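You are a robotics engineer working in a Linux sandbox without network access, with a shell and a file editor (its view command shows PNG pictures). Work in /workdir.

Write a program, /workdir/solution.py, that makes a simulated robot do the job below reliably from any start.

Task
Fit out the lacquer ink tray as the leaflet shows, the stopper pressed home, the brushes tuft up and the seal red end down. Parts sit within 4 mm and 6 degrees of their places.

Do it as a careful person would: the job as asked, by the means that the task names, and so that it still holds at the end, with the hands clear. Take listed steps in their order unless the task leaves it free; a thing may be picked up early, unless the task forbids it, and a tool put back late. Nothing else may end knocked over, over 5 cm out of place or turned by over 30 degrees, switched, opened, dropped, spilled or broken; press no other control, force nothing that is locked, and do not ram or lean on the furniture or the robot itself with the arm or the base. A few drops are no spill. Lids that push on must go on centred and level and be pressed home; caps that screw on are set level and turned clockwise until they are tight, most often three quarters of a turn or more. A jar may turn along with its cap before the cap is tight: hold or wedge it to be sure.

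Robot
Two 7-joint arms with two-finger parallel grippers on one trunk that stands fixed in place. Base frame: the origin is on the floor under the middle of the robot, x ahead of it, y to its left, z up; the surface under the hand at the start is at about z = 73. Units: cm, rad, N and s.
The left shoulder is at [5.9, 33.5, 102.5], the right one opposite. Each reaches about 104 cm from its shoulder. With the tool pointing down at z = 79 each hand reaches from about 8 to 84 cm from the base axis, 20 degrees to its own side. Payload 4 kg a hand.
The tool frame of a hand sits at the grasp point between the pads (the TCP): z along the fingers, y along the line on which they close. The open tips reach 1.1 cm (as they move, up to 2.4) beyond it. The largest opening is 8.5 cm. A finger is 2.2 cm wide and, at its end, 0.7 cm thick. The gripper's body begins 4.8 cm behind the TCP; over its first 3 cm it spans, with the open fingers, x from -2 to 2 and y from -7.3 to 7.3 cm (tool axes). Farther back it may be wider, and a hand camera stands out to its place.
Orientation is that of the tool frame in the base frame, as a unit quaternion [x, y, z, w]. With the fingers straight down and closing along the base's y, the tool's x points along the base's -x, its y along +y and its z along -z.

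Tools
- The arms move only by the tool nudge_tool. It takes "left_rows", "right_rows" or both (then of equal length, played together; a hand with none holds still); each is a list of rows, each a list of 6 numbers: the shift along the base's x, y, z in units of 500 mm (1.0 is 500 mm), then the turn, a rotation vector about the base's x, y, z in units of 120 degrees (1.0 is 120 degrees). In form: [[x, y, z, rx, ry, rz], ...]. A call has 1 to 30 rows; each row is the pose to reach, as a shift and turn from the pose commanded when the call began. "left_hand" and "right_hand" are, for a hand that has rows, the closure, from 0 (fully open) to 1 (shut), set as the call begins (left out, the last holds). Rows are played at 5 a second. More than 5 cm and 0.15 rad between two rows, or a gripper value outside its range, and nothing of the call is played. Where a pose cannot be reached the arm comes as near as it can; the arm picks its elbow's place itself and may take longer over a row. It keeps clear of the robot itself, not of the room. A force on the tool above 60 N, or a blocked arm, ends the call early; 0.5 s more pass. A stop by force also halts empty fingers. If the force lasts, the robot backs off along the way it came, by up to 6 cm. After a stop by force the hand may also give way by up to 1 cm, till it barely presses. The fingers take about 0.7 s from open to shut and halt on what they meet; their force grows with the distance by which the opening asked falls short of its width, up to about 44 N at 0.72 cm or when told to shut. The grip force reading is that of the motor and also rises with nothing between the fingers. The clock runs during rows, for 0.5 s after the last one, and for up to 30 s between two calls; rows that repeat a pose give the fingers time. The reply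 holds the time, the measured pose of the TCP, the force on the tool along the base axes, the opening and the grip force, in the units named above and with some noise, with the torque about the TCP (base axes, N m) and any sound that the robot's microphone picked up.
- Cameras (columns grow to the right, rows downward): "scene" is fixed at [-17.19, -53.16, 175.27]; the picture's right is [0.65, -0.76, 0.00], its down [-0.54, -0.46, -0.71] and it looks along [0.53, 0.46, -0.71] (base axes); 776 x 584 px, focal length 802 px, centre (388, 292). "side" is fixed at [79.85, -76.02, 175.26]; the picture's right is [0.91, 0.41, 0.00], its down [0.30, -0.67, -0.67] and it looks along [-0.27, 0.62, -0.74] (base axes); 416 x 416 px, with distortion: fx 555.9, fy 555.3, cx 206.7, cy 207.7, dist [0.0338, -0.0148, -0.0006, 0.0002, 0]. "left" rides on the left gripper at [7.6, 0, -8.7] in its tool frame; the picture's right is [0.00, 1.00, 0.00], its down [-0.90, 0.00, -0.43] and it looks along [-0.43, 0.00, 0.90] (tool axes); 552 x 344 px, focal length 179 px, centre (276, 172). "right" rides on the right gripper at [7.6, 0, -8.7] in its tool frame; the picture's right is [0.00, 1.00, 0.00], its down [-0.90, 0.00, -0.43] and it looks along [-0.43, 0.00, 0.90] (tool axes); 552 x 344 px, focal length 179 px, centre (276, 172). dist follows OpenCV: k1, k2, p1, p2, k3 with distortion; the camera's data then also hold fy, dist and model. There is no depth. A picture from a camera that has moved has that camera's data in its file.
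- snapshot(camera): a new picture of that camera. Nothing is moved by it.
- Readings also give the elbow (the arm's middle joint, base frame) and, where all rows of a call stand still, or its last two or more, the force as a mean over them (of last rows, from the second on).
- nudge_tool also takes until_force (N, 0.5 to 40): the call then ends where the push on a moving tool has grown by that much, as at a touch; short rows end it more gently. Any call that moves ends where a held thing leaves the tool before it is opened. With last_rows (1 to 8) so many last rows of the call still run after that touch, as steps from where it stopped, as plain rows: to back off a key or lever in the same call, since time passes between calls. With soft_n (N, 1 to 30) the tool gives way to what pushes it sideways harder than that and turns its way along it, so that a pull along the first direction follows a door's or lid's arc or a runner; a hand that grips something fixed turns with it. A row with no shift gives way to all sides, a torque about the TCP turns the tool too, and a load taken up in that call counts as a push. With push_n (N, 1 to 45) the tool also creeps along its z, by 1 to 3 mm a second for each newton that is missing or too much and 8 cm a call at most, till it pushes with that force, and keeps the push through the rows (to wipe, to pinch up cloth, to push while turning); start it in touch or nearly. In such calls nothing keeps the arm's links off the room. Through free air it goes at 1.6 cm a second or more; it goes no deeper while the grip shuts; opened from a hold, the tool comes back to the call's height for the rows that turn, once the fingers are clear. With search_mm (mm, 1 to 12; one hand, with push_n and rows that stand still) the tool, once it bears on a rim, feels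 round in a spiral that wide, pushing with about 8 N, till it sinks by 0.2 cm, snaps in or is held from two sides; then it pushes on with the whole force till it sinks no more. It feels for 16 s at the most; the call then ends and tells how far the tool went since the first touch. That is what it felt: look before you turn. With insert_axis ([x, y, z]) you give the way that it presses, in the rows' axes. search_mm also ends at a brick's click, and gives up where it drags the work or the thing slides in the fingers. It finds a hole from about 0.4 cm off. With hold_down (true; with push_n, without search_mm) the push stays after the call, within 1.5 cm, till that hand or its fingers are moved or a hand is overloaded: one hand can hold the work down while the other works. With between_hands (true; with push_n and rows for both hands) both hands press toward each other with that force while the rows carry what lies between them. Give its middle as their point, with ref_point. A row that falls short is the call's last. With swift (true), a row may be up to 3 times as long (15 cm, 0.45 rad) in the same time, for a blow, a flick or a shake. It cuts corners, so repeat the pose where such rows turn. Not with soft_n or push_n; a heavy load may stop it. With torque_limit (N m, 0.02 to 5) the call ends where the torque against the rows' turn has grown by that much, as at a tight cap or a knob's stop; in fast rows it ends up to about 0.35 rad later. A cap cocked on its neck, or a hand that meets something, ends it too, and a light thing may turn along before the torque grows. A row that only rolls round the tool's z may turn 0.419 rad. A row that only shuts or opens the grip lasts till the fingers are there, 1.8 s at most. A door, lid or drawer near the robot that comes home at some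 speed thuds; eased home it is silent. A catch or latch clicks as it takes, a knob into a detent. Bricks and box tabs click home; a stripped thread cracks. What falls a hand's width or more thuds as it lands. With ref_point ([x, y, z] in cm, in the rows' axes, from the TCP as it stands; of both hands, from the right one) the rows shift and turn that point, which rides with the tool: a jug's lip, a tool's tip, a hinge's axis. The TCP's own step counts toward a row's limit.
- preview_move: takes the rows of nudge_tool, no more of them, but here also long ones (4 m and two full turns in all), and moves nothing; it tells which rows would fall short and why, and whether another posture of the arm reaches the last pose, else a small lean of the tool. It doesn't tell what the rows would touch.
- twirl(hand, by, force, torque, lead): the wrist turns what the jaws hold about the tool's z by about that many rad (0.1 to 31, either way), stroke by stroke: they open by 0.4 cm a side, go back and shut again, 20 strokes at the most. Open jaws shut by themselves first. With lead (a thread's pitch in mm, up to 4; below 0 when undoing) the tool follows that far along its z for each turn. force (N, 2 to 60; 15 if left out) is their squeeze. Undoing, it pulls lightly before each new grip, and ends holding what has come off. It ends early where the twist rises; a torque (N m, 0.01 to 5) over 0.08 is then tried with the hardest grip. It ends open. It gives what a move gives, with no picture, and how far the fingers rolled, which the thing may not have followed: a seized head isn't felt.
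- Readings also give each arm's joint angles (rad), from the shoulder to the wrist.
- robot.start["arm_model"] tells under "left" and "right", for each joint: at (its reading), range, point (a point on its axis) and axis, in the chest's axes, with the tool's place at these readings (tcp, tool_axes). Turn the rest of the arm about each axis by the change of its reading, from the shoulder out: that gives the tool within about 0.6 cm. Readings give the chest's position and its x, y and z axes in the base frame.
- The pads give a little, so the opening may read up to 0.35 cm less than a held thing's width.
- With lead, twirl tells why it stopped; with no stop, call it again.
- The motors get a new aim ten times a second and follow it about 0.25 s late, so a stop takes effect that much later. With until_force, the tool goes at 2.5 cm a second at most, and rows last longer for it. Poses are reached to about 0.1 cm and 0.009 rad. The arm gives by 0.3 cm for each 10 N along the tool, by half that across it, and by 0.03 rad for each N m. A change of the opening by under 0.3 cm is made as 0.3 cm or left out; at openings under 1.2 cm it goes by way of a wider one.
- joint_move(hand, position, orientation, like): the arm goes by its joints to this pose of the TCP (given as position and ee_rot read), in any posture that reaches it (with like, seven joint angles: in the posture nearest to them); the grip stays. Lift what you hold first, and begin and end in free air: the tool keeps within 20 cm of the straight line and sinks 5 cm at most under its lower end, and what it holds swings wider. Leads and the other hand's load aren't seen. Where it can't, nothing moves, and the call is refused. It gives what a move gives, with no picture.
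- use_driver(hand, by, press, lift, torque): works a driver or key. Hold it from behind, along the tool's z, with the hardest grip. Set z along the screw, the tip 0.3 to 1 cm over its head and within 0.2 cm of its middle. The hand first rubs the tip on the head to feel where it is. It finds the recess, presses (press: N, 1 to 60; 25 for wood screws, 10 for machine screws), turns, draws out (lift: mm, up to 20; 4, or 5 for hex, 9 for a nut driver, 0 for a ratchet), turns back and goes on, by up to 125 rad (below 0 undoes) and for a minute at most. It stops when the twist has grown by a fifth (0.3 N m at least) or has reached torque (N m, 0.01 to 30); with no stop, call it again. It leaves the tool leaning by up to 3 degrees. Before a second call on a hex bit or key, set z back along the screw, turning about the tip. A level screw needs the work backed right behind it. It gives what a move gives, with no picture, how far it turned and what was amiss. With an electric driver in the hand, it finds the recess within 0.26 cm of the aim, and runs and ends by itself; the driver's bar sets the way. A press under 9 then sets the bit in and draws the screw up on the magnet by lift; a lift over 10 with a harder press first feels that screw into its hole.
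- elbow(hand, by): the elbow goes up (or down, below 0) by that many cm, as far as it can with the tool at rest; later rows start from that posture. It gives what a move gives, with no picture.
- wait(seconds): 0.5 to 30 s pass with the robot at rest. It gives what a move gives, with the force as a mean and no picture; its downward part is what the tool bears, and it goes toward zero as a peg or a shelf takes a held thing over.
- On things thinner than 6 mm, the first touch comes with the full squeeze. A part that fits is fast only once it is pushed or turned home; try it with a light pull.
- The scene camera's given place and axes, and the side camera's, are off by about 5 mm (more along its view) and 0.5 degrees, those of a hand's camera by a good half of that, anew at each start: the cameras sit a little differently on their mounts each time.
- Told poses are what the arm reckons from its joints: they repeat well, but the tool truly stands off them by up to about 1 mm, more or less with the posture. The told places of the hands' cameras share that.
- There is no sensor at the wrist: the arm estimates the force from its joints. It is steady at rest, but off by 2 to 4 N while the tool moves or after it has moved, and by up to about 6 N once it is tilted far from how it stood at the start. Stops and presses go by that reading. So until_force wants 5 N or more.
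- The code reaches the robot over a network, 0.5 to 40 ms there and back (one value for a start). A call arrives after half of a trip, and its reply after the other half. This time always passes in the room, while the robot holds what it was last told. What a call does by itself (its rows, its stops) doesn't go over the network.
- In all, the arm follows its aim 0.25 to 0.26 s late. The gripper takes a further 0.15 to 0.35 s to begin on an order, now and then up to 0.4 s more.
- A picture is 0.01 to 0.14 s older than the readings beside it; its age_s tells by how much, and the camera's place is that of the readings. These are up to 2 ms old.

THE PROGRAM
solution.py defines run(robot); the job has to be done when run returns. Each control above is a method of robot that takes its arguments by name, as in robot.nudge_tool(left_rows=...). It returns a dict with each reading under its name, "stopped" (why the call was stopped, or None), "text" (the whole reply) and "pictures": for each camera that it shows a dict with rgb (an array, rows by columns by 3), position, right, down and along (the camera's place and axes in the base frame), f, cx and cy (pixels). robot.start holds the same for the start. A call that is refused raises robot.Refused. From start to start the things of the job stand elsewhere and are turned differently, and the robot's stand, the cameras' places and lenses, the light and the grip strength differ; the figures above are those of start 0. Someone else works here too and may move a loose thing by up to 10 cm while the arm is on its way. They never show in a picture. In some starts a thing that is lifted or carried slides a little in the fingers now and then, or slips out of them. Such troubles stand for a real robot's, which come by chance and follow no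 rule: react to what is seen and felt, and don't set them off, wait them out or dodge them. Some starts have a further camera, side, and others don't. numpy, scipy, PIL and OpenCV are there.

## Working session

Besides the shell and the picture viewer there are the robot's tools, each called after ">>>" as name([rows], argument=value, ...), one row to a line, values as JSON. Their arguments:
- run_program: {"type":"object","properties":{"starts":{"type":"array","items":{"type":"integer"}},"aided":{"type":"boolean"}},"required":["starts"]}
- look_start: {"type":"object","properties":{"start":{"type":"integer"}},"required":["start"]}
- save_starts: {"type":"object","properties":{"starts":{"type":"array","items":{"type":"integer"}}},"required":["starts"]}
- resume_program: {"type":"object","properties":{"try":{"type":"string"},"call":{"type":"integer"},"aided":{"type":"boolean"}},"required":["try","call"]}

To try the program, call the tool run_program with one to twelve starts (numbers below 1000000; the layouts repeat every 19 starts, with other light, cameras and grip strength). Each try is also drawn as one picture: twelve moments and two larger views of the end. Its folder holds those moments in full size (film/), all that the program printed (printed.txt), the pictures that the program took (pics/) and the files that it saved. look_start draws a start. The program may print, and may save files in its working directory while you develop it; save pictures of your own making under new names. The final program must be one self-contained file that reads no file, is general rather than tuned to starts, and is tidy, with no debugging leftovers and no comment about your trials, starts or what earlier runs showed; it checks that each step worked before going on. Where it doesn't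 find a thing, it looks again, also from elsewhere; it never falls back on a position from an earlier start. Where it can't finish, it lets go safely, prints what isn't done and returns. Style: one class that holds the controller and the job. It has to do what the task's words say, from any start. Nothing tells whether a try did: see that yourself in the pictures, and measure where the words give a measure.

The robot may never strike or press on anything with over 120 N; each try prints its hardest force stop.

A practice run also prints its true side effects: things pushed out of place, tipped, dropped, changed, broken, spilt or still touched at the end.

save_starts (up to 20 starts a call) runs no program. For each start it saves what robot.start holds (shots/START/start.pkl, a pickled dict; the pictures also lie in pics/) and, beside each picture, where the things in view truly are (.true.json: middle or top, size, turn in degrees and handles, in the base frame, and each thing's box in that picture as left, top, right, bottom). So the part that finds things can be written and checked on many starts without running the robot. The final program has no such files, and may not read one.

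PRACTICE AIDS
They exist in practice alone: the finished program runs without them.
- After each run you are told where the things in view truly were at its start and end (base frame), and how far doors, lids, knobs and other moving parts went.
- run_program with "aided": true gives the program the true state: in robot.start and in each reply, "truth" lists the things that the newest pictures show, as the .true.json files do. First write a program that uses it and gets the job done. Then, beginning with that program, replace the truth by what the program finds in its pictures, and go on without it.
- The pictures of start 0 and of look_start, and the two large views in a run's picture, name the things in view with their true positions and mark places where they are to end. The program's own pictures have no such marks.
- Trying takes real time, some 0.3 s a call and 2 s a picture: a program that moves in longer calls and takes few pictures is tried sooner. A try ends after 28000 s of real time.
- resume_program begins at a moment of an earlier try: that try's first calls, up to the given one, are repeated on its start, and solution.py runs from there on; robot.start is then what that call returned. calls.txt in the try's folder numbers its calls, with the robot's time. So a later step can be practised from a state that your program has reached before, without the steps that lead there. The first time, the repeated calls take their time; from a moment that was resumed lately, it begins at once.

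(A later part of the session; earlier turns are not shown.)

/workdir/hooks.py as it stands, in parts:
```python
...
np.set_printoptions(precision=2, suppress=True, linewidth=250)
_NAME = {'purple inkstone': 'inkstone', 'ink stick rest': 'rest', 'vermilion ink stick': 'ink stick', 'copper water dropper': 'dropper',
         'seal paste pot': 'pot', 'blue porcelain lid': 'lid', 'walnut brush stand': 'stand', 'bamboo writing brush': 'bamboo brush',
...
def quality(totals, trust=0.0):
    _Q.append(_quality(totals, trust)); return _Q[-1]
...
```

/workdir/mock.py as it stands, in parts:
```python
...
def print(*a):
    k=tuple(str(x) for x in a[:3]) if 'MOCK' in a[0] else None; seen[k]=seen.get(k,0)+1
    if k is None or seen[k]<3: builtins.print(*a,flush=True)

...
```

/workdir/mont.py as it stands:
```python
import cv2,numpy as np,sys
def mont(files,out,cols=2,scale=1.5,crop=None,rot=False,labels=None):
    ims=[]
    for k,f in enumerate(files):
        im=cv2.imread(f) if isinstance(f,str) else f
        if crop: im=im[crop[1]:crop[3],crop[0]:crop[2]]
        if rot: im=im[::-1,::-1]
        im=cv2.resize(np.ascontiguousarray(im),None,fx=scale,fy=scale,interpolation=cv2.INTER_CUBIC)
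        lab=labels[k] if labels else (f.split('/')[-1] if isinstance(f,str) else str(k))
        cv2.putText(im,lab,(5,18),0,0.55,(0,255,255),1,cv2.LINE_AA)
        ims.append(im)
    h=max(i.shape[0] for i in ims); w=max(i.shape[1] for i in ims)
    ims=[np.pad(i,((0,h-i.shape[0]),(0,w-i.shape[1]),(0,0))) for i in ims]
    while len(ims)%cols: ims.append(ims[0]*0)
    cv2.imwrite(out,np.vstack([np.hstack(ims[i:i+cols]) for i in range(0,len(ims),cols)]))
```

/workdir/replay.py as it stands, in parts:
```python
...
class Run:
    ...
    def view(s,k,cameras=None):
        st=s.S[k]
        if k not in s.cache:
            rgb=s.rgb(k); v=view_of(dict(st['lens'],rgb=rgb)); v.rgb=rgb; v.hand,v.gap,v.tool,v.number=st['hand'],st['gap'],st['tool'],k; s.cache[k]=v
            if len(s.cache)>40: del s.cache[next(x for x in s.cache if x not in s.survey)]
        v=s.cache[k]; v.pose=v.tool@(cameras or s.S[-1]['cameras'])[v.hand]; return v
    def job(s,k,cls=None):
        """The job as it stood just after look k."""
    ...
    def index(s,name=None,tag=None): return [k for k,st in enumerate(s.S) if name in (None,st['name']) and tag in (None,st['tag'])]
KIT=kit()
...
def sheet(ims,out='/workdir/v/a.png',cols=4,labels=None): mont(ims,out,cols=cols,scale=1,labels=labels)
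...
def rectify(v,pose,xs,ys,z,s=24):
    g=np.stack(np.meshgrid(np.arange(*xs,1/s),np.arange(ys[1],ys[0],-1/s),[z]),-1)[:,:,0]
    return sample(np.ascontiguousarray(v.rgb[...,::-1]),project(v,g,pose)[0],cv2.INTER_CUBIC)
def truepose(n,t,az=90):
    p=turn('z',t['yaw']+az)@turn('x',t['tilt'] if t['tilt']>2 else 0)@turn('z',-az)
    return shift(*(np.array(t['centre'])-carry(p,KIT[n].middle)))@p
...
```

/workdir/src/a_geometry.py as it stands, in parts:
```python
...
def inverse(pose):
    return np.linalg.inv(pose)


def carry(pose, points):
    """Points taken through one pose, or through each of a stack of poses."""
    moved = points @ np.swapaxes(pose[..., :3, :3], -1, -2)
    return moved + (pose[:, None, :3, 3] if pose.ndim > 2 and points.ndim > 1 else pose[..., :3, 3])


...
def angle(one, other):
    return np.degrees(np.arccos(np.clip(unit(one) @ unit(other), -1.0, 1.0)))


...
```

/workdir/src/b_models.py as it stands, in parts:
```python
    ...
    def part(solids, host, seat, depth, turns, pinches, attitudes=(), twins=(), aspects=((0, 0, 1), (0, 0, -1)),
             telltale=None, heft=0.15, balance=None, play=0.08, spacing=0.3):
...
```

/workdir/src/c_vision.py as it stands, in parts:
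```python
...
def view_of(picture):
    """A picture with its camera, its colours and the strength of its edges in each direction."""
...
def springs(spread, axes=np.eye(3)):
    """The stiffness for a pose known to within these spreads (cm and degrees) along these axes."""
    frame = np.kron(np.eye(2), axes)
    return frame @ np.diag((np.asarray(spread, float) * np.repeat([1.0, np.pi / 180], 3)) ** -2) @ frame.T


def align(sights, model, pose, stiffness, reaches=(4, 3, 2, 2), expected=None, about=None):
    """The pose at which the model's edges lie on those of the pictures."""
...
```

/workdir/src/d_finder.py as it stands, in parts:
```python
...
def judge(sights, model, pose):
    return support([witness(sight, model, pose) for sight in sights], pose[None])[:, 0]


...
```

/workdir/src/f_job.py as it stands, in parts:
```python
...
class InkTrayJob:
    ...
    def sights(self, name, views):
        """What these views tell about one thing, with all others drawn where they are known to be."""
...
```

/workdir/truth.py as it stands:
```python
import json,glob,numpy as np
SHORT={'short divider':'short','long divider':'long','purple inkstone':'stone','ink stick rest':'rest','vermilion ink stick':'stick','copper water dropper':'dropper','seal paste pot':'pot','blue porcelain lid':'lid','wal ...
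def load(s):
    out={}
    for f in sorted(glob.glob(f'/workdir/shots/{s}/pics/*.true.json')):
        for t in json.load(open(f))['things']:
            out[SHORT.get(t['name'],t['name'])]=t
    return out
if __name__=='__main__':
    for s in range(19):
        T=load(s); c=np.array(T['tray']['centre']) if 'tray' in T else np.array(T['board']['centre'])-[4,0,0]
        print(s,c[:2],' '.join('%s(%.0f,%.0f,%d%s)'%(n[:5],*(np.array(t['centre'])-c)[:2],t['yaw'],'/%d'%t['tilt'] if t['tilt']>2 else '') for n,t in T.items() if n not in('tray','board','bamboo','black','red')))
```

```bash
cd /workdir && sed -n 400,880p src/f_job.py
```

```text
        twins = (pose @ np.array([np.eye(4), *part.twins])[:, None] @ part.symmetries).reshape(-1, 4, 4)
        self.put(name, twins[(twins * self.poses[name])[:, :3, :3].sum((1, 2)).argmax()])
        return True

    def search(self, name, earlier_searches):
        """Looks for a missing thing: at first round its last place, then all over the board from changing sides."""
        self.since[name] = max(self.since[name], self.count - 1)
        if not earlier_searches:
            self.peek(name, [self.peek(name, wide=True)], wide=True)
            area = around(carry(self.poses[name], self.parts[name].middle), 14.0, 14.0)
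            pose, totals = self.find(name, self.recent(name), area)
        if earlier_searches or quality(totals) < SEEN:
            for hand in SIDE:
                self.overlook(hand, (0.0, 60.0, -60.0)[earlier_searches % 3])
            pose, totals = self.find(name, self.recent(name), self.board_area())
        if quality(totals) > GLIMPSED:
            self.put(name, pose)
            self.missing.discard(name)

    def resolve(self, name, trust=0.0):
        """Chooses among a thing's pose and its twins. Returns whether the choice is clear."""
        pose, clear = likeliest(self.nearest(name, 3), self.parts[name], self.poses[name], trust)
        self.put(name, pose)
        return clear

    def locate(self, name):
        """Looks at a thing from close by, from several sides if need be, until its pose is beyond doubt."""
        views, searches = [], 0
        while name not in self.missing or searches < 3:
            if name in self.missing:
                self.search(name, searches)
                views, searches = [], searches + 1
                continue
            views.append(self.peek(name, views or self.views[-1:]))
            if not self.track(name):
                self.missing.add(name)
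            elif self.resolve(name) or len(views) == 3:
                return
        raise RuntimeError(f"the {name} is not to be found")

    # ---- planning

    def seat(self, name):
        return self.poses[self.parts[name].host] @ self.parts[name].seat

    def transfer(self, name, source, target, allowance=0.0, skew=np.eye(4)):
        """The best way to take a part at one pose and let go of it at another, or up to the allowance above.

        With a skew the fingers come turned, to reach further or to find room, and the part follows as they shut.
        """
        part, relief = self.parts[name], self.relief(without=name)
        frames = [squared(part, pose) @ part.symmetries for pose in (source, target)]
        sites, allowances = [site_of(relief, placed(pose, part.solids)) for pose in (source, target)], (0.1, allowance)
        best = None
        for pinch, hand in itertools.product(part.pinches, SIDE):
            grasps, own = grasps_of(part, pinch)
            pads = shift(z=fingertip(pinch.width) - 0.7)
            skews = pads @ skew @ inverse(pads), np.eye(4)
            ends = [self.discomfort(hand, poses @ grasps[:, grasps.shape[1] // 2, None] @ each)
                    for poses, each in zip(frames, skews)]
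            turns, places = np.nonzero(np.isfinite(own + sum(table.min(1) for table in ends)[:, None]))
            grasps, own, ends = grasps[turns, places], own[turns, places], [table[turns] for table in ends]
            for table, poses, each, site, drop in zip(ends, frames, skews, sites, allowances):
                tips = carry(np.float32(grasps @ each), gripper_points(pinch.width)[0]).reshape(-1, 3)
                room = headroom(site.shut, carry(np.float32(poses), tips).reshape(len(poses), len(own), 16, 3))
                table[room.T < 0.12 - drop] = np.inf

            def examine(end, rows, columns):
                tools = frames[end][columns] @ grasps[rows] @ skews[end]
                cost, gaps, _ = fit_at(sites[end], tools, pinch.width, allowances[end])
                beyond = np.isinf(postures(hand, tools)[1] + postures(hand, shift(z=HOVER) @ tools)[1])
                return np.where(beyond, np.inf, cost), gaps, tools

            found = cheapest(own, ends, lambda *index: examine(*index)[0], best.cost if best else np.inf)
            if found:
                cost, row, columns = found
                _, (gap,), (tool,) = examine(0, [row], columns[:1])
                best = SimpleNamespace(cost=cost, hand=hand, tool=tool, gap=gap, pinch=pinch, grasp=grasps[row],
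                                       target=target, allowance=allowance, skew=skew)
        return best

    def resting_places(self, name, slenderness=6.0):
        """Poses on the bare board, well clear of all else, in which a part can be set down and is not too slender."""
        part, relief = self.parts[name], self.relief(without=name)
        room = CELL * cv2.distanceTransform(np.uint8(abs(relief - self.board[2, 3]) < 0.05), cv2.DIST_L2, 5)
        spot = RELIEF_ORIGIN + CELL * np.array(np.unravel_index(room.argmax(), room.shape))
        attitudes = {tuple(np.round((attitude @ twin)[2, :3], 1) + 0.0): attitude @ twin
                     for twin in (*part.twins, np.eye(4)) for attitude in part.attitudes}
        poses = [shift(*spot, self.board[2, 3]) @ turn("z", yaw) @ laid(part, attitude)
                 for attitude in attitudes.values() if abs(attitude[2, :3]) @ part.size < slenderness * part.size.min()
                 for yaw in range(0, 360, 45)]
        return [pose for pose in poses if headroom(relief, carry(pose, part.edges.points)) > -0.05]

    def plan(self, name):
        """The next transfer of a part, if any: into its seat, or to a place from which it is better to take."""
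        source, seat, allowance = self.poses[name], self.seat(name), self.parts[name].allowance
        rolls = [turn("x", roll) for roll in (0, -8, 8, -16, 16)]
        direct = next(filter(None, (self.transfer(name, source, seat, allowance, roll) for roll in rolls)), None)
        if direct and (direct.cost < 6.5 or name in self.staged):
            return direct
        stages = []
        for place in self.resting_places(name):
            onward = self.transfer(name, place, seat, allowance)
            if onward or angle(place[2, :3], source[2, :3]) < 35:
                stages.append((onward.cost if onward else np.inf, place))
        stages.sort(key=lambda stage: stage[0])
        for skew in [turn("z", twist) for twist in (0, -20, 20, -35, 35)] + rolls[1:]:
            for cost, place in stages:
                if direct and direct.cost < cost + 1.5:
                    break
                first = self.transfer(name, source, place, 0.1, skew)
                if first and not (direct and direct.cost < first.cost + 1.5):
                    return first
            if direct:
                break
        return direct

    def shoving(self, name):
        """The pose of the tool behind a part, and the way from there, for a push after which it is easy to take."""
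        part, pose, relief = self.parts[name], self.poses[name], self.relief(without=name)
        points, centre, site = carry(pose, part.edges.points), carry(pose, part.balance), site_of(relief, [])
        level, (x, y) = heights(relief, centre), pose[:2, part.size.argmax()]
        fingers = np.array([upright(side, 0.0, 0.15, yaw, lean) @ shift(-0.7 * np.sign(lean), 0.0, -fingertip(0.0))
                            for side in (-0.5, 0.0, 0.5) for yaw in (0, 180) for lean in range(-45, 46, 15)])
        options = [(np.inf, None, None)]
        for heading in np.degrees(np.arctan2(y, x)) + np.arange(0, 360, 90):
            frame = shift(*centre[:2], level) @ turn("z", heading)
            starts = frame @ shift(y=carry(inverse(frame), points)[:, 1].min() - 0.7 - SHOVE_LEAD) @ fingers
            cramped, costs = np.min([self.discomfort(hand, starts) for hand in SIDE], 0), []
            for way in np.outer(np.arange(0.0, 16.0, SHOVE_LEAD), frame[:3, 1]):
                cramped[np.isinf(fit_at(site, shift(*way) @ starts, 0.0, 0.0)[0])] = np.inf
                if (cramped.min() == np.inf or headroom(relief, points + way) < -0.15
                        or heights(relief, centre + way + frame[:3, 1]) < level - 0.1):
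                    break
                grasp = self.transfer(name, shift(*way) @ pose, shift(*way) @ pose, 0.1) if way.any() else None
                costs.append(grasp.cost + 0.3 * len(costs) if grasp else np.inf)
                options.append((max(costs[-2:]) + cramped.min(), starts[cramped.argmin()], way))
        cost, start, way = min(options, key=lambda option: option[0])
        if cost == np.inf:
            raise RuntimeError("the fingers cannot take it where it lies")
        return self.choose(start[None], 0.0), way + SHOVE_LEAD * unit(way)

    def placing(self, targets, allowance):
        """The best of these poses for the part as it is held, with the opening and the height for letting go."""
        part, relief, options = self.parts[self.held], self.relief(), []
        for target in targets:
            tools = target @ part.symmetries @ inverse(self.hold)
            cost, gaps, drops = fit_at(site_of(relief, placed(target, part.solids)), tools, self.width, allowance)
            cost += self.discomfort(self.hand, tools)
            best = cost.argmin()
            options.append(SimpleNamespace(cost=cost[best], target=target, symmetry=part.symmetries[best],
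                                           gap=gaps[best], drop=drops[best]))
        if not options or min(option.cost for option in options) == np.inf:
            raise RuntimeError("it cannot be set down as it is held")
        return min(options, key=lambda option: option.cost)

    # ---- handling

    def approach(self, name):
        """Brings the open hand over a part, and plans anew until a look from there bears the plan out."""
        plan = self.plan(name)
        for count in range(6):
            before = self.poses[name]
            if plan:
                self.use(plan.hand)
                self.travel(shift(z=HOVER) @ plan.tool, plan.gap)
                self.look()
                if not self.track(name):
                    self.missing.add(name)
            else:
                self.shove(name)
            if not plan or name in self.missing or apart(self.parts[name], before, self.poses[name]) > 0.8:
                self.locate(name)
                plan = self.plan(name)
                continue
            self.resolve(name, CLEAR)
            plan = self.transfer(name, self.poses[name], plan.target, plan.allowance, plan.skew) or self.plan(name)
            if plan and plan.hand == self.hand and (count or self.at(shift(z=HOVER) @ plan.tool, 0.7, 0.1)):
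                return plan
        raise RuntimeError("it does not stay in its place")

    def take(self, name, plan):
        """Grips a part as planned and lifts it a little."""
        above, width = shift(z=HOVER) @ plan.tool, plan.pinch.width
        if not self.at(above, 0.7, 0.1):
            self.travel(above, plan.gap)
        if abs(self.gap() - plan.gap) > 0.3:
            self.grip(plan.gap)
        self.trim(above, 0.2)
        idle = self.force()[2]
        if not self.glide(plan.tool, until_force=8.0) and self.force()[2] < idle + 6.0:
            self.trim(plan.tool, 0.14)
        if self.tool()[2, 3] > plan.tool[2, 3] + 0.25 or self.force()[2] > idle + 10.0:
            raise RuntimeError("the fingers met something on their way down")
        off = difference(np.eye(4), inverse(self.tool()) @ plan.tool)
        self.since[name] = self.count
        self.missing.add(name)
        self.clasp(width - 0.35, width + 0.35 if plan.skew[0, 0] == 1 else plan.gap - 0.2)
        self.missing.discard(name)
        self.held, self.width = name, round(self.gap(), 1)
        self.hold = self.grasp = rigid(off * (1, 0, 1, 0, 1, 0)) @ inverse(plan.grasp)
        self.glide(shift(z=1.5) @ self.tool(), 0.8)
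        if self.gap() > width + 0.1 and len(self.parts[name].symmetries) <= 4:
            raise RuntimeError("it sits askew in the fingers")

    def shove(self, name):
        """Pushes a part along the ground with the shut fingers, lengthwise or sideways, to where it has more room."""
        start, way = self.shoving(name)
        self.travel(shift(z=HOVER) @ start, 0.0)
        self.trim(shift(z=HOVER) @ start, 0.2)
        self.since[name] = self.count
        if not self.glide(start, until_force=8.0):
            self.glide(shift(*way) @ start, 0.5, until_force=8.0)
            self.put(name, shift(*self.tool()[:3, 3] - start[:3, 3] - SHOVE_LEAD * unit(way)) @ self.poses[name])
            self.glide(shift(*-SHOVE_LEAD * unit(way)) @ self.tool())
        self.glide(shift(z=HOVER) @ self.tool())

    def clasp(self, least, most):
        """Shuts the fingers, and opens them again unless they halt between these openings."""
        gap = self.gap()
        self.grip(0.0)
        if not least < self.gap() < most:
            self.grip(gap)
            raise RuntimeError("the fingers did not close on it")

    def meeting(self, name, taker):
        """Where to hold the part for the other hand, and the grasp with which that can take it and seat it."""
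        part, seat = self.parts[name], self.seat(name)
        width = part.pinches[0].width
        grasps = np.array([shift(x, 0.0, part.size[2] + fingertip(width) - 1.0) @ DOWN @ turn("z", flip)
                           for x in np.arange(-4.0, 4.1, 0.5) for flip in (0, 180)])
        cost = fit_at(site_of(self.relief(), placed(seat, part.solids)), seat @ grasps, width, 0.0)[0]
        cost += self.discomfort(taker, seat @ grasps) + part.heft * abs(grasps[:, 0, 3])
        giver = placed(inverse(self.hold), gripper_solids(PASSING_GAP))
        points = np.vstack(gripper_points(PASSING_GAP)[1:])
        cost += [np.inf if clearance(carry(grasp, points), giver).min() < 1.5 else 0.0 for grasp in grasps]
        poses = np.array([shift(x, 0.0, 99.0) @ turn("z", yaw) @ turn("x", roll)
                          for x in (45.0, 55.0) for yaw in range(0, 360, 15) for roll in (-45, 45)])
        tools = poses @ inverse(self.hold)
        cost = cost + self.discomfort(taker, poses[:, None] @ grasps)
        cost += (self.discomfort(self.hand, tools) + 20 * SIDE[self.hand] * tools[:, 1, 2])[:, None]
        if cost.min() == np.inf:
            raise RuntimeError("the other hand cannot take it")
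        place, grasp = np.unravel_index(cost.argmin(), cost.shape)
        return tools[place], grasps[grasp]

    def pass_over(self, name):
        """Passes a part that is held by its top and bottom to the other hand, which takes it by its sides."""
        giver, (taker,) = self.hand, set(SIDE) - {self.hand}
        place, grasp = self.meeting(name, taker)
        self.travel(place)
        self.sight_load(self.look())
        tool, width = self.poses[name] @ grasp, self.parts[name].pinches[0].width
        self.hand, self.held, keeper = taker, None, giver
        try:
            self.travel(tool @ shift(z=-10.0), PASSING_GAP)
            self.glide(tool, until_force=8.0)
            self.trim(tool, 0.14)
            self.clasp(width - 0.35, width + 0.35)
            off = difference(np.eye(4), inverse(self.tool()) @ tool)
            self.hold = self.grasp = rigid(off * (1, 0, 1, 0, 1, 0)) @ inverse(grasp)
            self.hand, self.width, keeper = giver, round(self.gap(), 1), taker
            self.grip(PASSING_GAP)
        finally:
            self.glide(self.tool() @ shift(z=-10.0))
            self.use(keeper)
            self.held = name

    def sight_load(self, view, touched=False):
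        """Corrects the held part's pose by this view."""
        part, pose, sights = self.parts[self.held], view.tool @ self.grasp, self.sights(self.held, [view])
        pads = carry(view.tool, np.array([0.0, 0.0, fingertip(self.width) - 0.8]))
        if pose[2, 2] * part.size[2] > 10.0:
            pose, leave = footed(view, part, pose, touched), 0.01
        else:
            pose, leave = slipped(sights[0], part, pose, pads, touched), 0.06
        stiffness = springs([leave, 0.05, leave, 0.4, 0.05 if part.tall else 2.0, 0.4], view.tool[:3, :3])
        self.put(self.held, align(sights, part, pose, stiffness, (3, 2, 2), about=carry(inverse(pose), pads)))
        self.grasp, self.hold = inverse(view.tool) @ pose, inverse(view.tool) @ self.poses[self.held]

    def gain(self, name, view, poses):
        """How much better this view bears out the second pose than the first, for a thing with all that is in it."""
        totals = np.zeros((2, 4))
        for each in (name, *self.riders(name)):
            sights, place = self.sights(each, [view]), inverse(self.poses[name]) @ self.poses[each]
            totals += [judge(sights, self.parts[each], pose @ place) for pose in poses]
        return quality(totals[1], trust=12.0) - quality(totals[0], trust=12.0)

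    def sight_seat(self, name, view):
        """A part's seat as this view shows it. The noted pose of its host is corrected as well."""
        part = self.parts[name]
        host, pose, sights = self.parts[part.host], self.poses[part.host], self.sights(part.host, [view])
        moved = polish(sights, host, pose, leeway(host, 0.4) * (1, 1, 0.03, 0.03, 0.03, 1), rounds=6)
        stiffness = springs([0.3, 0.3, 0.05, 0.25, 0.25, 2.0])
        rivals = [align(sights, host, each, stiffness, (3, 2, 2), about=part.seat[:3, 3])
                  for each in (pose, flat(moved, pose[2, 3]))]
        fits = [quality(judge(sights, host, rival), trust=12.0) for rival in rivals]
        if max(fits) < GLIMPSED:
            self.missing.update((part.host, "tray"))
            raise RuntimeError(f"the {part.host} is not in its place")
        seen = rivals[int(fits[1] > fits[0] + 0.05 and self.gain(part.host, view, rivals) > 0.02)]
        self.put(part.host, flat(seen, pose[2, 3]))
        return seen @ part.seat

    def insert(self, name):
        """Sets the held part into its seat: aims by sight, then lowers it by touch until it is in its guides.

        The foot of a tall part is first seen from where it shows clear of its hole. Sight leaves open how far off
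        that foot is; a touch on the rim tells that, too.
        """
        part, placing = self.parts[name], self.placing([self.seat(name)], self.parts[name].allowance + 0.5)
        seat, across = self.seat(name), np.eye(4)

        def aim(height):
            return shift(z=height) @ across @ seat @ placing.symmetry @ inverse(self.hold)

        self.travel(aim(part.depth + 2.5))
        ray = (self.tool() @ (self.cameras[self.hand] - self.hold))[:3, 3]
        standoff = np.clip(0.5 + part.tall * (part.size[0] + 0.2) * ray[2] / np.hypot(*ray[:2]), 0.8, 2.2)
        for count, (x, y) in enumerate(PROBES):
            for height in (0.3,) if count else (standoff, 0.3):
                view = self.look()
                self.sight_load(view, touched=count > 0)
                seat = self.sight_seat(name, view)
                across = shift(*(flat(view.tool, 0.0)[:3, :2] @ (x, y)))
                self.trim(aim(part.depth + height), min(height / 5, 0.16))
            site = site_of(self.relief(), placed(seat, part.solids))
            _, gap, drop = fit_at(site, aim(0.0)[None], self.width, 9.0)[:, 0]
            touched = self.glide(aim(min(drop, part.allowance) or -0.6), 0.5, until_force=6.0)
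            height = self.tool()[2, 3] - aim(0.0)[2, 3]
            if not touched or height < part.snug or part.depth <= 0.5 and count >= 2:
                return self.release(gap)
            if part.tall or height > part.depth + 0.25:
                way = capped(ray) if part.tall else np.array([0.0, 0.0, 1.0])
                self.grasp = self.hold = shift(*(part.depth - height) * way @ self.tool()[:3, :3]) @ self.hold
            self.glide(shift(z=standoff) @ self.tool())
        self.missing.update((part.host, "tray"))
        raise RuntimeError("it does not go in")

    def set_down(self, places):
        """Sets the held part down on the board, at the best of these places."""
        placing = self.placing(places, 0.8)
        tool = placing.target @ placing.symmetry
        self.travel(shift(z=2.0) @ tool @ inverse(self.hold))
        self.sight_load(self.look())
        self.trim(shift(z=1.0) @ tool @ inverse(self.hold), 0.3)
        self.glide(shift(z=placing.drop or -1.2) @ tool @ inverse(self.hold), 0.5, until_force=6.0)
        self.release(placing.gap)

    def release(self, gap):
        self.since[self.held], self.held = self.count, None
        self.grip(gap)
        self.glide(shift(z=HOVER + 0.5) @ self.tool())

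    def let_go(self):
        """Frees the hand after a step went wrong. A held part goes onto the bare board, or else straight down."""
        with contextlib.suppress(RuntimeError):
            self.glide(shift(z=2.0 if self.held else HOVER) @ self.tool())
            if self.held:
                self.set_down(self.resting_places(self.held, np.inf))
        with contextlib.suppress(RuntimeError):
            if self.held:
                self.glide(shift(z=-20.0) @ self.tool(), until_force=6.0)
                self.release(self.width + 1.0)

    def press(self, name):
        """Presses a part home with the shut fingers in small steps that keep the push straight, then eases off."""
        top = carry(self.poses[name], np.r_[0.0, 0.0, self.parts[name].size[2]])
        tools = np.array([upright(*top, yaw) @ shift(z=-fingertip(0.0)) for yaw in range(0, 360, 15)])
        tool = self.choose(tools, fit_at(site_of(self.relief(without=name), []), tools, 0.0, 0.0)[0])
        self.travel(shift(z=1.5) @ tool, 0.0)
        self.trim(shift(z=0.8) @ tool, 0.12)
        idle = self.force()
        self.glide(shift(z=-0.6) @ tool, 0.5, until_force=7.0)
        spot, way, home = self.tool()[:3, 3], np.zeros(3), False
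        for _ in range(18):
            push, snapped = self.force() - idle, "snap" in self.reading["text"]
            if home or push[2] > PRESS_FORCE or self.tool()[2, 3] < tool[2, 3] - 0.9:
                break
            step = np.r_[(spot - self.tool()[:3, 3] + SIDEWAYS_GIVE * push)[:2], -0.2]
            self.play([shift(*step) @ self.tool()] * 3)
            way, home = way + step, snapped
        self.glide(shift(*-way + (0.0, 0.0, 0.3)) @ self.tool(), 0.2)
        self.glide(shift(z=HOVER + 1.0) @ self.tool())
        if not home and push[2] < PRESS_FORCE:
            raise RuntimeError("it does not take the push")

    def misfit(self, name, pose, seat):
        """How far a part at this pose is from a seat, where 1 is as far as it may be."""
        part = self.parts[name]
        points = np.array([np.zeros(3), part.middle * (0, 0, 1)])
        off = np.linalg.norm(carry(pose, points) - carry(seat, points), axis=1).max()
        if len(part.symmetries) > 4:
            return max(off / 0.4, angle(pose[:3, 2], seat[:3, 2]) / 6)
        turns = [np.linalg.norm(difference(seat, pose @ symmetry)[3:]) for symmetry in part.symmetries]
        return max(off / 0.4, np.degrees(min(turns)) / 6)

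    def seated(self, name, view):
        """Whether this view shows a part in its seat, the right way round."""
        part, seat = self.parts[name], self.sight_seat(name, view)
        sights = self.sights(name, [view])
        floors = np.full(RELIEF_SHAPE, seat[2, 3], np.float32), self.floors(name)[1]
        snug = polish(sights, part, seat, np.array([part.play, part.play, 0.001, 0.001, 0.001, 0.001]) / 2, rounds=6)
        loose = polish(sights, part, seat, leeway(part, 0.4), floors)
        rivals = [align(sights, part, snug, springs([part.play, part.play, 0.04, 0.3, 0.3, 2.0]), (3, 2, 2)),
                  align(sights, part, loose, springs([0.2] * 3 + [3] * 3), (2, 2))]
        fits = [quality(judge(sights, part, rival)) for rival in rivals]
        pose = rivals[int(fits[1] > fits[0] + 0.15)]
        twin, clear = likeliest(sights, part, pose)
        pose = twin if clear else pose
        if max(fits) < GLIMPSED or self.misfit(name, pose, seat) > 0.8:
            return False
        self.put(name, pose)
        return True

    def sits(self, name, view):
        """Whether a part is in its seat. A brush may lean along the view, so it is looked at from the side too."""
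        return self.seated(name, view) and ("brush" not in name or self.seated(name, self.peek(name, [view])))

    # ---- the leaflet's steps

    def move(self, name):
        """Takes a part to its seat, or first to a place where it is easier to take. Returns whether it is seated."""
        plan = self.approach(name)
        self.take(name, plan)
        if plan.pinch.passing:
            self.pass_over(name)
        elif np.linalg.norm((plan.target - self.seat(name))[:3, 3]) > 1.5:
            self.set_down([plan.target])
            self.staged.add(name)
            return False
        self.insert(name)
        return self.sits(name, self.look())

    def attempt(self, name):
        """One go at a step, or a second look at one that is done. Returns whether the part is then in its seat."""
        for host in ("tray", self.parts[name].host):
            if host in self.missing:
                self.locate(host)
        if name in self.done and self.seated(name, self.peek(name)):
            return True
        self.done.discard(name)
        self.locate(name)
        near = self.misfit(name, self.poses[name], self.seat(name)) < 1.2
        if not (near and self.sits(name, self.views[-1]) or self.move(name)):
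            return False
        if name == "stopper":
            self.press(name)
            return self.seated(name, self.peek(name))
        return True

    def fit(self, name):
        """Brings a part into its seat, trying again where that goes wrong."""
        trouble = "it does not stay in its seat"
        for _ in range(8):
            try:
                if self.attempt(name):
                    self.done.add(name)
                    self.handicaps = dict.fromkeys(SIDE, 0.0)
                    return
            except (RuntimeError, ValueError) as error:
                trouble = error
                self.let_go()
        raise RuntimeError(f"{name}: {trouble}")

    def run(self):
        try:
            self.survey()
            for name in STEPS:
                self.fit(name)
        except RuntimeError as error:
            print(f"Stopped ({error}).")
        with contextlib.suppress(RuntimeError):
            self.park()
        undone = [name for name in dict.fromkeys(STEPS) if name not in self.done]
        print("Not done: " + ", ".join(undone) if undone else "The ink tray is fitted out.")


def run(robot):
    InkTrayJob(robot).run()
```

```bash
cd /workdir && cat replay.py && cat t_seated.py && cat ed.py && cat lg.sh evs.sh && cat t_drop.py
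```

```text
from dev import *
class Run:
    def __init__(s,name):
        s.name=name; s.dir='/workdir/runs/'+name; s.S=pickle.load(open(s.dir+'/states.pkl','rb'))
        s.files=[f for f in sorted(glob.glob(s.dir+'/pics/*.png'),key=lambda f:int(os.path.basename(f).split('_')[0])) if not os.path.basename(f).startswith('000')]
        assert len(s.files)==len(s.S),(len(s.files),len(s.S)); s.cache={}
        s.survey=[st['number'] for k,st in enumerate(s.S[:-1]) if k<24 and (st['tag'] in('overlook','survey') and not st['name'] or st['tag']=='correct_camera' and s.S[k+1]['tag']!='correct_camera')]
    def rgb(s,k): return cv2.imread(s.files[k])[...,::-1]
    def view(s,k,cameras=None):
        st=s.S[k]
        if k not in s.cache:
            rgb=s.rgb(k); v=view_of(dict(st['lens'],rgb=rgb)); v.rgb=rgb; v.hand,v.gap,v.tool,v.number=st['hand'],st['gap'],st['tool'],k; s.cache[k]=v
            if len(s.cache)>40: del s.cache[next(x for x in s.cache if x not in s.survey)]
        v=s.cache[k]; v.pose=v.tool@(cameras or s.S[-1]['cameras'])[v.hand]; return v
    def job(s,k,cls=None):
        """The job as it stood just after look k."""
        st=s.S[k]; j=(cls or InkTrayJob).__new__(cls or InkTrayJob); j.parts=KIT; j.cameras=dict(st['cameras']); j.board_colours=dict(st['colours'])
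        j.poses,j.since,j.done,j.missing=dict(st['poses']),dict(st['since']),set(st['done']),set(); j.staged=set(); j.count=k+1; j.handicaps=dict.fromkeys(SIDE,0.0)
        j.hand,j.held,j.hold,j.grasp,j.width=st['hand'],st['held'],st['hold'],st['grasp'],st['width']
        j.reading={}
        for h in SIDE:
            last=[x for x in s.S[:k+1] if x['hand']==h][-1]
            j.reading.update({h+'_position':last['tool'][:3,3],h+'_ee_rot':Rotation.from_matrix(last['tool'][:3,:3]).as_quat(),h+'_finger_gap':last['gap'],h+'_joint angles':last['joints']})
        j.lay_board(st['board']); j.survey_views=[s.view(x) for x in s.survey if x<=k]
        j.views=[s.view(x) for x in [x for x in range(k+1) if not s.S[x]['held']][-10:]]
        for a,b in st.get('more',{}).items(): setattr(j,a,b)
        return j
    def index(s,name=None,tag=None): return [k for k,st in enumerate(s.S) if name in (None,st['name']) and tag in (None,st['tag'])]
KIT=kit()
def err(pose,n,t):
    if t is None: return ''
    part=KIT[n]; per=360/len(part.symmetries)
    dy=(np.degrees(np.arctan2(pose[1,0],pose[0,0]))-t['yaw']+per/2)%per-per/2 if per>20 else 0
    return '%s y%.1f t%.1f/%d'%(carry(pose,part.middle)-t['centre'],dy,np.degrees(np.arccos(np.clip(pose[2,2],-1,1))),t['tilt'])
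def sheet(ims,out='/workdir/v/a.png',cols=4,labels=None): mont(ims,out,cols=cols,scale=1,labels=labels)
def runs(pat): return [Run(os.path.basename(d)) for d in sorted(glob.glob('/workdir/runs/'+pat))]
def crop(v,c,r,size=200,items=(),gain=.75):
    p,d=project(v,np.array([c],float)); p=p[0]; h=max(r*179/d[0],10); f=size/2/h
    M=np.array([[f,0,size/2-p[0]*f],[0,f,size/2-p[1]*f]])
    im=cv2.warpAffine(np.ascontiguousarray(v.rgb[...,::-1]),M,(size,size),flags=cv2.INTER_CUBIC); im=(255*(im/255.)**gain).astype(np.uint8)
    for (model,pose),col in zip(items,[(0,255,0),(255,0,255),(255,255,0),(0,0,255)]*9):
        q=project(v,carry(pose,model.edges.points[outline(model,pose,v.pose[:3,3])]))[0]@M[:,:2].T+M[:,2]
        for x in q[(abs(q)<5000).all(1)]: cv2.circle(im,(int(round(x[0])),int(round(x[1]))),1,col,-1)
    return im
def fixed_twin(pose,n,t):
    c=[pose@w for w in (np.eye(4),*KIT[n].twins)]
    return min(c,key=lambda p:np.linalg.norm(difference(p,turn('z',t['yaw']))[3:]))
def rectify(v,pose,xs,ys,z,s=24):
    g=np.stack(np.meshgrid(np.arange(*xs,1/s),np.arange(ys[1],ys[0],-1/s),[z]),-1)[:,:,0]
    return sample(np.ascontiguousarray(v.rgb[...,::-1]),project(v,g,pose)[0],cv2.INTER_CUBIC)
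def truepose(n,t,az=90):
    p=turn('z',t['yaw']+az)@turn('x',t['tilt'] if t['tilt']>2 else 0)@turn('z',-az)
    return shift(*(np.array(t['centre'])-carry(p,KIT[n].middle)))@p
def surveyed(r,upto):
    k=r.survey[-1]; j=r.job(k); P=r.S[k+1]['poses']; T=r.S[k+1]['truth']; j.poses={'tray':P['tray']}; j.cameras=r.S[k+1]['cameras']; j.lay_board(P['tray'])
    for n in list(KIT)[1:list(KIT).index(upto)]: j.poses[n]=P[n]; j.since[n]=0
    return j,T
from replay import *
import sys
for R in [Run(os.path.basename(os.path.dirname(d))) for p in sys.argv[1].split() for d in sorted(glob.glob('/workdir/runs/'+p+'/states.pkl'))]:
  for k,s in enumerate(R.S):
    n=s['name']
    if not n or s['held'] or s['tag'] not in('move','peek') or n not in s['truth']: continue
    j=R.job(k); part=KIT[n]
    if j.misfit(n,j.poses[n],j.seat(n))>4: continue
    v=R.view(k)
    try: seat=j.sight_seat(n,v)
    except RuntimeError: print(R.name,k,n,'host lost'); continue
    sights,floors=j.sights(n,[v]),(np.full(RELIEF_SHAPE,seat[2,3],np.float32),j.floors(n)[1])
    snug = polish(sights, part, seat, np.array([part.play, part.play, 0.001, 0.001, 0.001, 0.001]) / 2, rounds=6)
    loose=polish(sights,part,seat,leeway(part,0.4),floors)
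    rivals=[align(sights,part,snug,springs([part.play,part.play,0.04,0.3,0.3,2.0]),(3,2,2)),align(sights,part,loose,springs([0.2]*3+[3]*3),(2,2))]
    T=[judge(sights,part,r) for r in rivals]; f=[quality(t) for t in T]; m=[j.misfit(n,r,seat) for r in rivals]
    tw,cl=likeliest(sights,part,rivals[0]); m.append(j.misfit(n,tw,seat)*cl)
    if f[0]<.35 or m[0]>.6 or m[2]>.6 or (f[1]>f[0]+.02 and m[1]>.8): print(R.name[2:],k,s['tag'],n,np.round(f,2),'mis',np.round(m,2),'size %.0f'%(T[0][1]+T[0][3]),'dmerit %.1f'%(merit(T[1])-merit(T[0])),err(rivals[0],n,s['truth'][n]),flush=True)
"""Edits on the sources: put(name, text) replaces a function or method, sub(old, new) replaces text."""
import glob,re
def _files(): return sorted(glob.glob('/workdir/src/*.py'))
def sub(old,new,files=None):
    hits=[f for f in files or _files() if old in open(f).read()]
    assert len(hits)==1 and open(hits[0]).read().count(old)==1,(old,hits)
    s=open(hits[0]).read(); open(hits[0],'w').write(s.replace(old,new))
def put(name,text,method=False):
    ind='    ' if method else ''
    pat=re.compile(r'^(?:%s@.*\n)?%sdef %s\(.*\n(?:(?:%s    .*)?\n)*'%(ind,ind,name,ind),re.M)
    hits=[(f,m) for f in _files() if ('f_job' in f)==method for m in pat.finditer(open(f).read())]
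    assert len(hits)==1,(name,len(hits))
    f,m=hits[0]; s=open(f).read(); old=m.group(0); tail=old[len(old.rstrip('\n')):]
    open(f,'w').write(s[:m.start()]+(text.strip('\n')+tail if text.strip() else '')+s[m.end():])
def meth(name,text): put(name,text,True)
#!/bin/bash
# lg.sh run from to [grep -v pattern]
awk -v a=$2 -v b=$3 '$1>=a && $1<=b' /workdir/runs/$1/log.txt | grep -v -E "${4:-travel|look }" | sed -E 's/ +/ /g; s/\[ /[/g; s/the force on the tool changed by as much as a/FORCE/; s/ \[\]$//; s/\{.until_force.: ([0-9]+).0\}/u\1/; s/ T \[[^]]*\]//' | cut -c1-${W:-150}
#!/bin/bash
for d in /workdir/runs/$1; do echo "== $(basename $d) $(tail -n2 $d/printed.txt | head -1 | cut -c1-80)"; grep -v -E "slid|no sweep|sound|search .* 0$|on purpose" $d/events.txt | sed -E 's/ +/ /g; s/the fingers cannot take it where it lies/NOTAKE/; s/(DROP [a-z ]*) \[.*/\1/; s/ (brush|divider)//g; s/the .* is not to be found/LOST/; s/it slipped from the fingers/SLIP/' | cut -c1-70 | paste -sd'|'; done
from replay import *
rs=runs('020_start7[49]')+runs('020_start82')
rng=np.random.default_rng(int(sys.argv[3]) if len(sys.argv)>3 else 0)
names=[n for n in dict.fromkeys(STEPS) if any(a in n for a in sys.argv[1].split(','))]
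for n in names:
    part=KIT[n]; res=[]; t0=time.time()
    for trial in range(int(sys.argv[2])):
        r=rs[trial%len(rs)]; k=r.index(n,'peek')[0]; j=r.job(k)
        rel=j.relief(without=n)
        atts=[a@t for a in part.attitudes for t in (np.eye(4),*(part.twins if len(part.twins)<5 else []))]
        atts=[a for a in atts if abs(a[2,:3])@part.size<6*part.size.min()]
        if "divider" in n: atts=[a for a in atts if abs(a[2,2])<.5]
        while True:
            ia=rng.integers(len(atts))
            p=j.board@shift(rng.uniform(-26,26),rng.uniform(-9,14))@turn('z',rng.uniform(0,360))@laid(part,atts[ia])
            if headroom(widened(rel,0.6),carry(p,np.vstack([part.edges.points,part.faces.points])))>-0.05: break
        j.poses[n]=p; p0=p; out=''
        for step in range(4):
            try: plan=j.plan(n)
            except RuntimeError as e: out+='X'; break
            if plan.pinch.passing: out+='P'; break
            if np.linalg.norm((plan.target-j.seat(n))[:3,3])<1.5: out+='d%.0f'%plan.cost; break
            out+='s'; j.poses[n]=plan.target; j.staged.add(n)
        else: out+='L'
        res.append(out)
        if out[-1] in 'XL':
            q=inverse(j.board)@p0; print('  ',n,out,r.name,ia,carry(q,part.middle).round(1),q[:3,2].round(2),q[:3,0].round(2))
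    print(n,' '.join(res),'%.0fs'%(time.time()-t0),flush=True)
```

```bash
cd /workdir && cat > t_well.py <<'EOF'
from replay import *
r=Run('024_start113'); ims=[]; lab=[]
for k in r.index('inkstone'):
    s=r.S[k]
    if s['held']: continue
    j=r.job(k); n='inkstone'; t=s['truth'].get(n); v=r.view(k)
    pose=truepose(n,t); sg=j.sights(n,[v])
    pose=align(sg,KIT[n],pose,springs([.3,.3,.1,.3,.3,2]))
    sc=[KIT[n].telltale(sg[0],p) for p in (pose,pose@KIT[n].twins[0])]
    print(k,round(s['t']),s['tag'],t['yaw'],t['centre'],np.round(sc,1),'eye',carry(inverse(pose),v.pose[:3,3]).round(0))
    ims.append(rectify(v,pose,(-3.2,3.2),(-5.7,5.7),2.2,20)); lab.append('%d %.1f %.1f'%(k,*sc))
ims=[(255*(im/255.)**.6).astype(np.uint8) for im in ims]
sheet(ims[:24],cols=8,labels=lab[:24])
EOF
./py t_well.py
```

```text
23 163 peek 91.0 [45.6, 19.8, 75.1] [ 6.3 -1. ] eye [ 4.  0. 12.]
24 175 approach 91.0 [45.6, 19.8, 75.1] [ 5.7 -1.2] eye [ 0.  7. 15.]
25 189 peek 112.0 [45.5, 16.8, 75.5] [ 5.  -0.9] eye [ 2.  6. 21.]
26 195 peek 112.0 [45.5, 16.8, 75.5] [ 6.2 -0.8] eye [-5. -7. 20.]
27 205 peek 112.0 [45.5, 16.8, 75.5] [ 5.  -0.8] eye [ 3.  0. 12.]
28 211 approach 112.0 [45.5, 16.8, 75.5] [ 6.  -1.6] eye [-1. -8. 14.]
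31 233 move -90.0 [52.8, 1.1, 75.7] [-3.   1.4] eye [-0. -8. 15.]
32 238 peek -90.0 [52.8, 1.1, 75.7] [1.2 2.3] eye [-4.  0. 12.]
33 243 approach -90.0 [52.8, 1.1, 75.7] [-3.  1.] eye [-0. -7. 15.]
36 266 move 90.0 [52.8, 1.1, 75.7] [ 5.5 -1.5] eye [-0. -8. 16.]
37 271 peek 90.0 [52.8, 1.1, 75.7] [ 6.1 -1.1] eye [ 4. -0. 12.]
38 276 approach 90.0 [52.8, 1.1, 75.7] [ 5.1 -1.3] eye [-0. -8. 15.]
41 303 move -90.0 [52.8, 1.2, 75.7] [-3.   1.3] eye [-0. -8. 15.]
```

View /workdir/v/a.png

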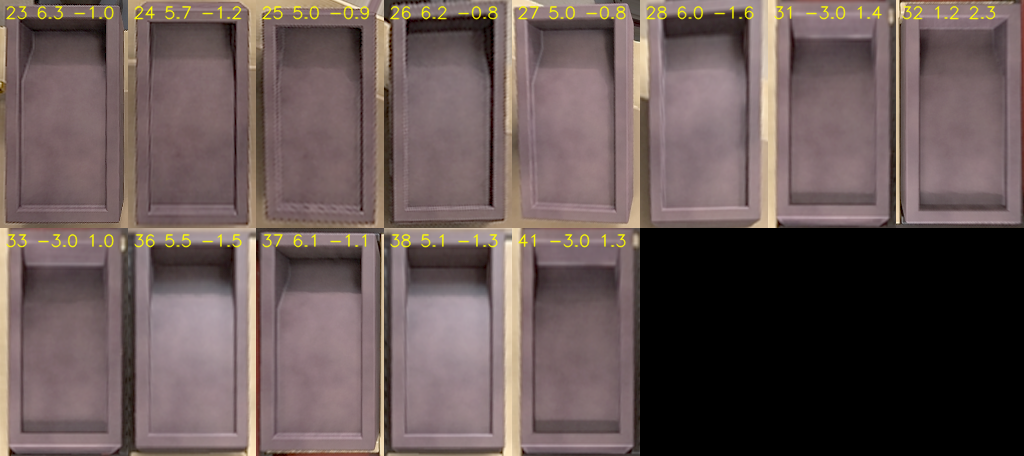

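```bash
cd /workdir && ls runs | sed -E 's/_start.*//' | uniq -c | paste -sd' ' && cat dev.py | head -30 && cat py && cat > t_well_prep.py <<'EOF'
from replay import *
out=[]
for d in sorted(glob.glob('/workdir/runs/0[12]*/states.pkl')):
    name=os.path.basename(os.path.dirname(d))
    try: r=Run(name)
    except Exception as e: continue
    n='inkstone'; c=0
    for k in r.index(n):
        s=r.S[k]
        if s['held']: continue
        t=s['truth'].get(n)
        if t is None and n not in s['poses']: continue
        try:
            v=r.view(k)
            if t is None or t['tilt']>3: continue
            pose=truepose(n,t)
            if angle(pose[:3,3]-v.pose[:3,3],v.pose[:3,2])>45 or np.linalg.norm(pose[:3,3]-v.pose[:3,3])>28: continue
            j=r.job(k); j.poses[n]=pose; j.since[n]=0
            sg=j.sights(n,[v]); pose=align(sg,KIT[n],pose,springs([.3,.3,.1,.3,.3,2]))
        except Exception as e: print(name,k,repr(e)[:50]); continue
        if quality(judge(sg,KIT[n],pose))<.2: continue
        out.append(dict(run=name,k=k,tag=s['tag'],lens=s['lens'],file=r.files[k],vpose=v.pose,pose=pose,yaw=t['yaw'],cover=sg[0].cover,edge_cover=sg[0].edge_cover)); c+=1
        if c>=9: break
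print(len(out),len({o['run'] for o in out})); pickle.dump(out,open('well.pkl','wb'))
EOF
time ./py t_well_prep.py 2>&1 | tail -5
```

```text
      1 002       1 003       1 004      10 005       1 006       1 007       6 008       6 011       1 012       3 013       6 014       6 015       8 016       1 017       6 018       8 019       6 020       6 021       4 022       1 023       6 024
import pickle,time,sys,glob,os
os.environ.setdefault('OMP_NUM_THREADS','1'); os.environ.setdefault('OPENBLAS_NUM_THREADS','1')
from truth import SHORT,load as load_truth
from mont import mont
for f in sorted(glob.glob('/workdir/src/*.py')): exec(compile(open(f).read(),f,'exec'))
cv2.setNumThreads(1)
np.set_printoptions(precision=2,suppress=True,linewidth=200)
NAME={'short':'short divider','long':'long divider','stone':'inkstone','stick':'ink stick','bamboo':'bamboo brush','black':'black brush','red':'red brush','ink tray':'tray'}
def nm(n): n=SHORT.get(n,n); return NAME.get(n,n)
def toolpose(r,h):
    T=shift(*r[h+'_position']); T[:3,:3]=Rotation.from_quat(r[h+'_ee_rot']).as_matrix(); return T
def mkview(v,k=0):
    w=view_of(v['pic']); w.rgb=v['pic']['rgb']; w.hand=v['cam']; w.tag=v['tag']; w.number=k
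    w.tool=toolpose(v['read'],w.hand); w.gap=v['read'][w.hand+'_finger_gap']; w.truth={nm(t['name']):t for t in v['truth'] or []}; w.read=v['read']
    return w
def load_raw(run): return pickle.load(open(f'/workdir/runs/{run}/views.pkl','rb'))
def load_views(run): return [mkview(v,k) for k,v in enumerate(load_raw(run)['views'])]
def tpose(t): return shift(t['centre'][0],t['centre'][1],t['foot_top_z'][0])@turn('z',t['yaw'])
def overlay(w,items,box=None,s=4,gain=0.7,pad=12):
    P=[]
    for model,pose in items:
        sh=outline(model,pose,w.pose[:3,3]); P.append(project(w,carry(pose,model.edges.points[sh]))[0])
    P=np.vstack(P)
    if box is None:
        lo=np.clip(P.min(0)-pad,0,[540,330]).astype(int); hi=np.clip(P.max(0)+pad,lo+8,[552,344]).astype(int); box=(*lo,*hi)
    im=w.rgb[box[1]:box[3],box[0]:box[2],::-1]
    if s>20: s=s/max(im.shape[:2])
    im=cv2.resize((255*(im/255.)**gain).astype(np.uint8),None,fx=s,fy=s,interpolation=cv2.INTER_CUBIC)
    for p in (P-box[:2]+0.5)*s-0.5:
        if abs(p).max()<5000: cv2.circle(im,(int(round(p[0])),int(round(p[1]))),1,(0,255,0),-1)
#!/bin/bash
cd /workdir; PYTHONPATH=/workdir:$PYTHONPATH exec python "$@"
263 59
real	0m56.529s
user	0m52.209s
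sys	0m1.197s
```

```bash
cd /workdir && cat > t_well2.py <<'EOF'
from replay import *
D=pickle.load(open('well.pkl','rb')); part=KIT['inkstone']
def load(o):
    rgb=cv2.imread(o['file'])[...,::-1]; v=view_of(dict(o['lens'],rgb=rgb)); v.rgb=rgb; v.pose=o['vpose']
    return SimpleNamespace(view=v,cover=o['cover'],edge_cover=o['edge_cover'])
if __name__=='__main__':
    R=[]
    for o in D:
        sg=load(o); sc=[part.telltale(sg,p) for p in (o['pose'],o['pose']@part.twins[0])]; R.append((sc[0]-sc[1],o,sg,sc))
    R.sort(key=lambda x:x[0]); print(np.percentile([x[0] for x in R],[0,2,5,10,25,50,75]))
    ims=[];lab=[]
    for d,o,sg,sc in R[:36]:
        im=rectify(sg.view,o['pose'],(-3.0,3.0),(-5.5,5.5),2.2,17); im=im.astype(float); im=np.clip((im/np.median(im))**1.5*128,0,255).astype(np.uint8); ims.append(im); lab.append('%s %.0f'%(o['run'].split('start')[1],d))
    sheet(ims,cols=12,labels=lab)
EOF
./py t_well2.py
```

```text
[-4.35 -1.56 -0.18  1.4   3.7   4.73  5.76]
```

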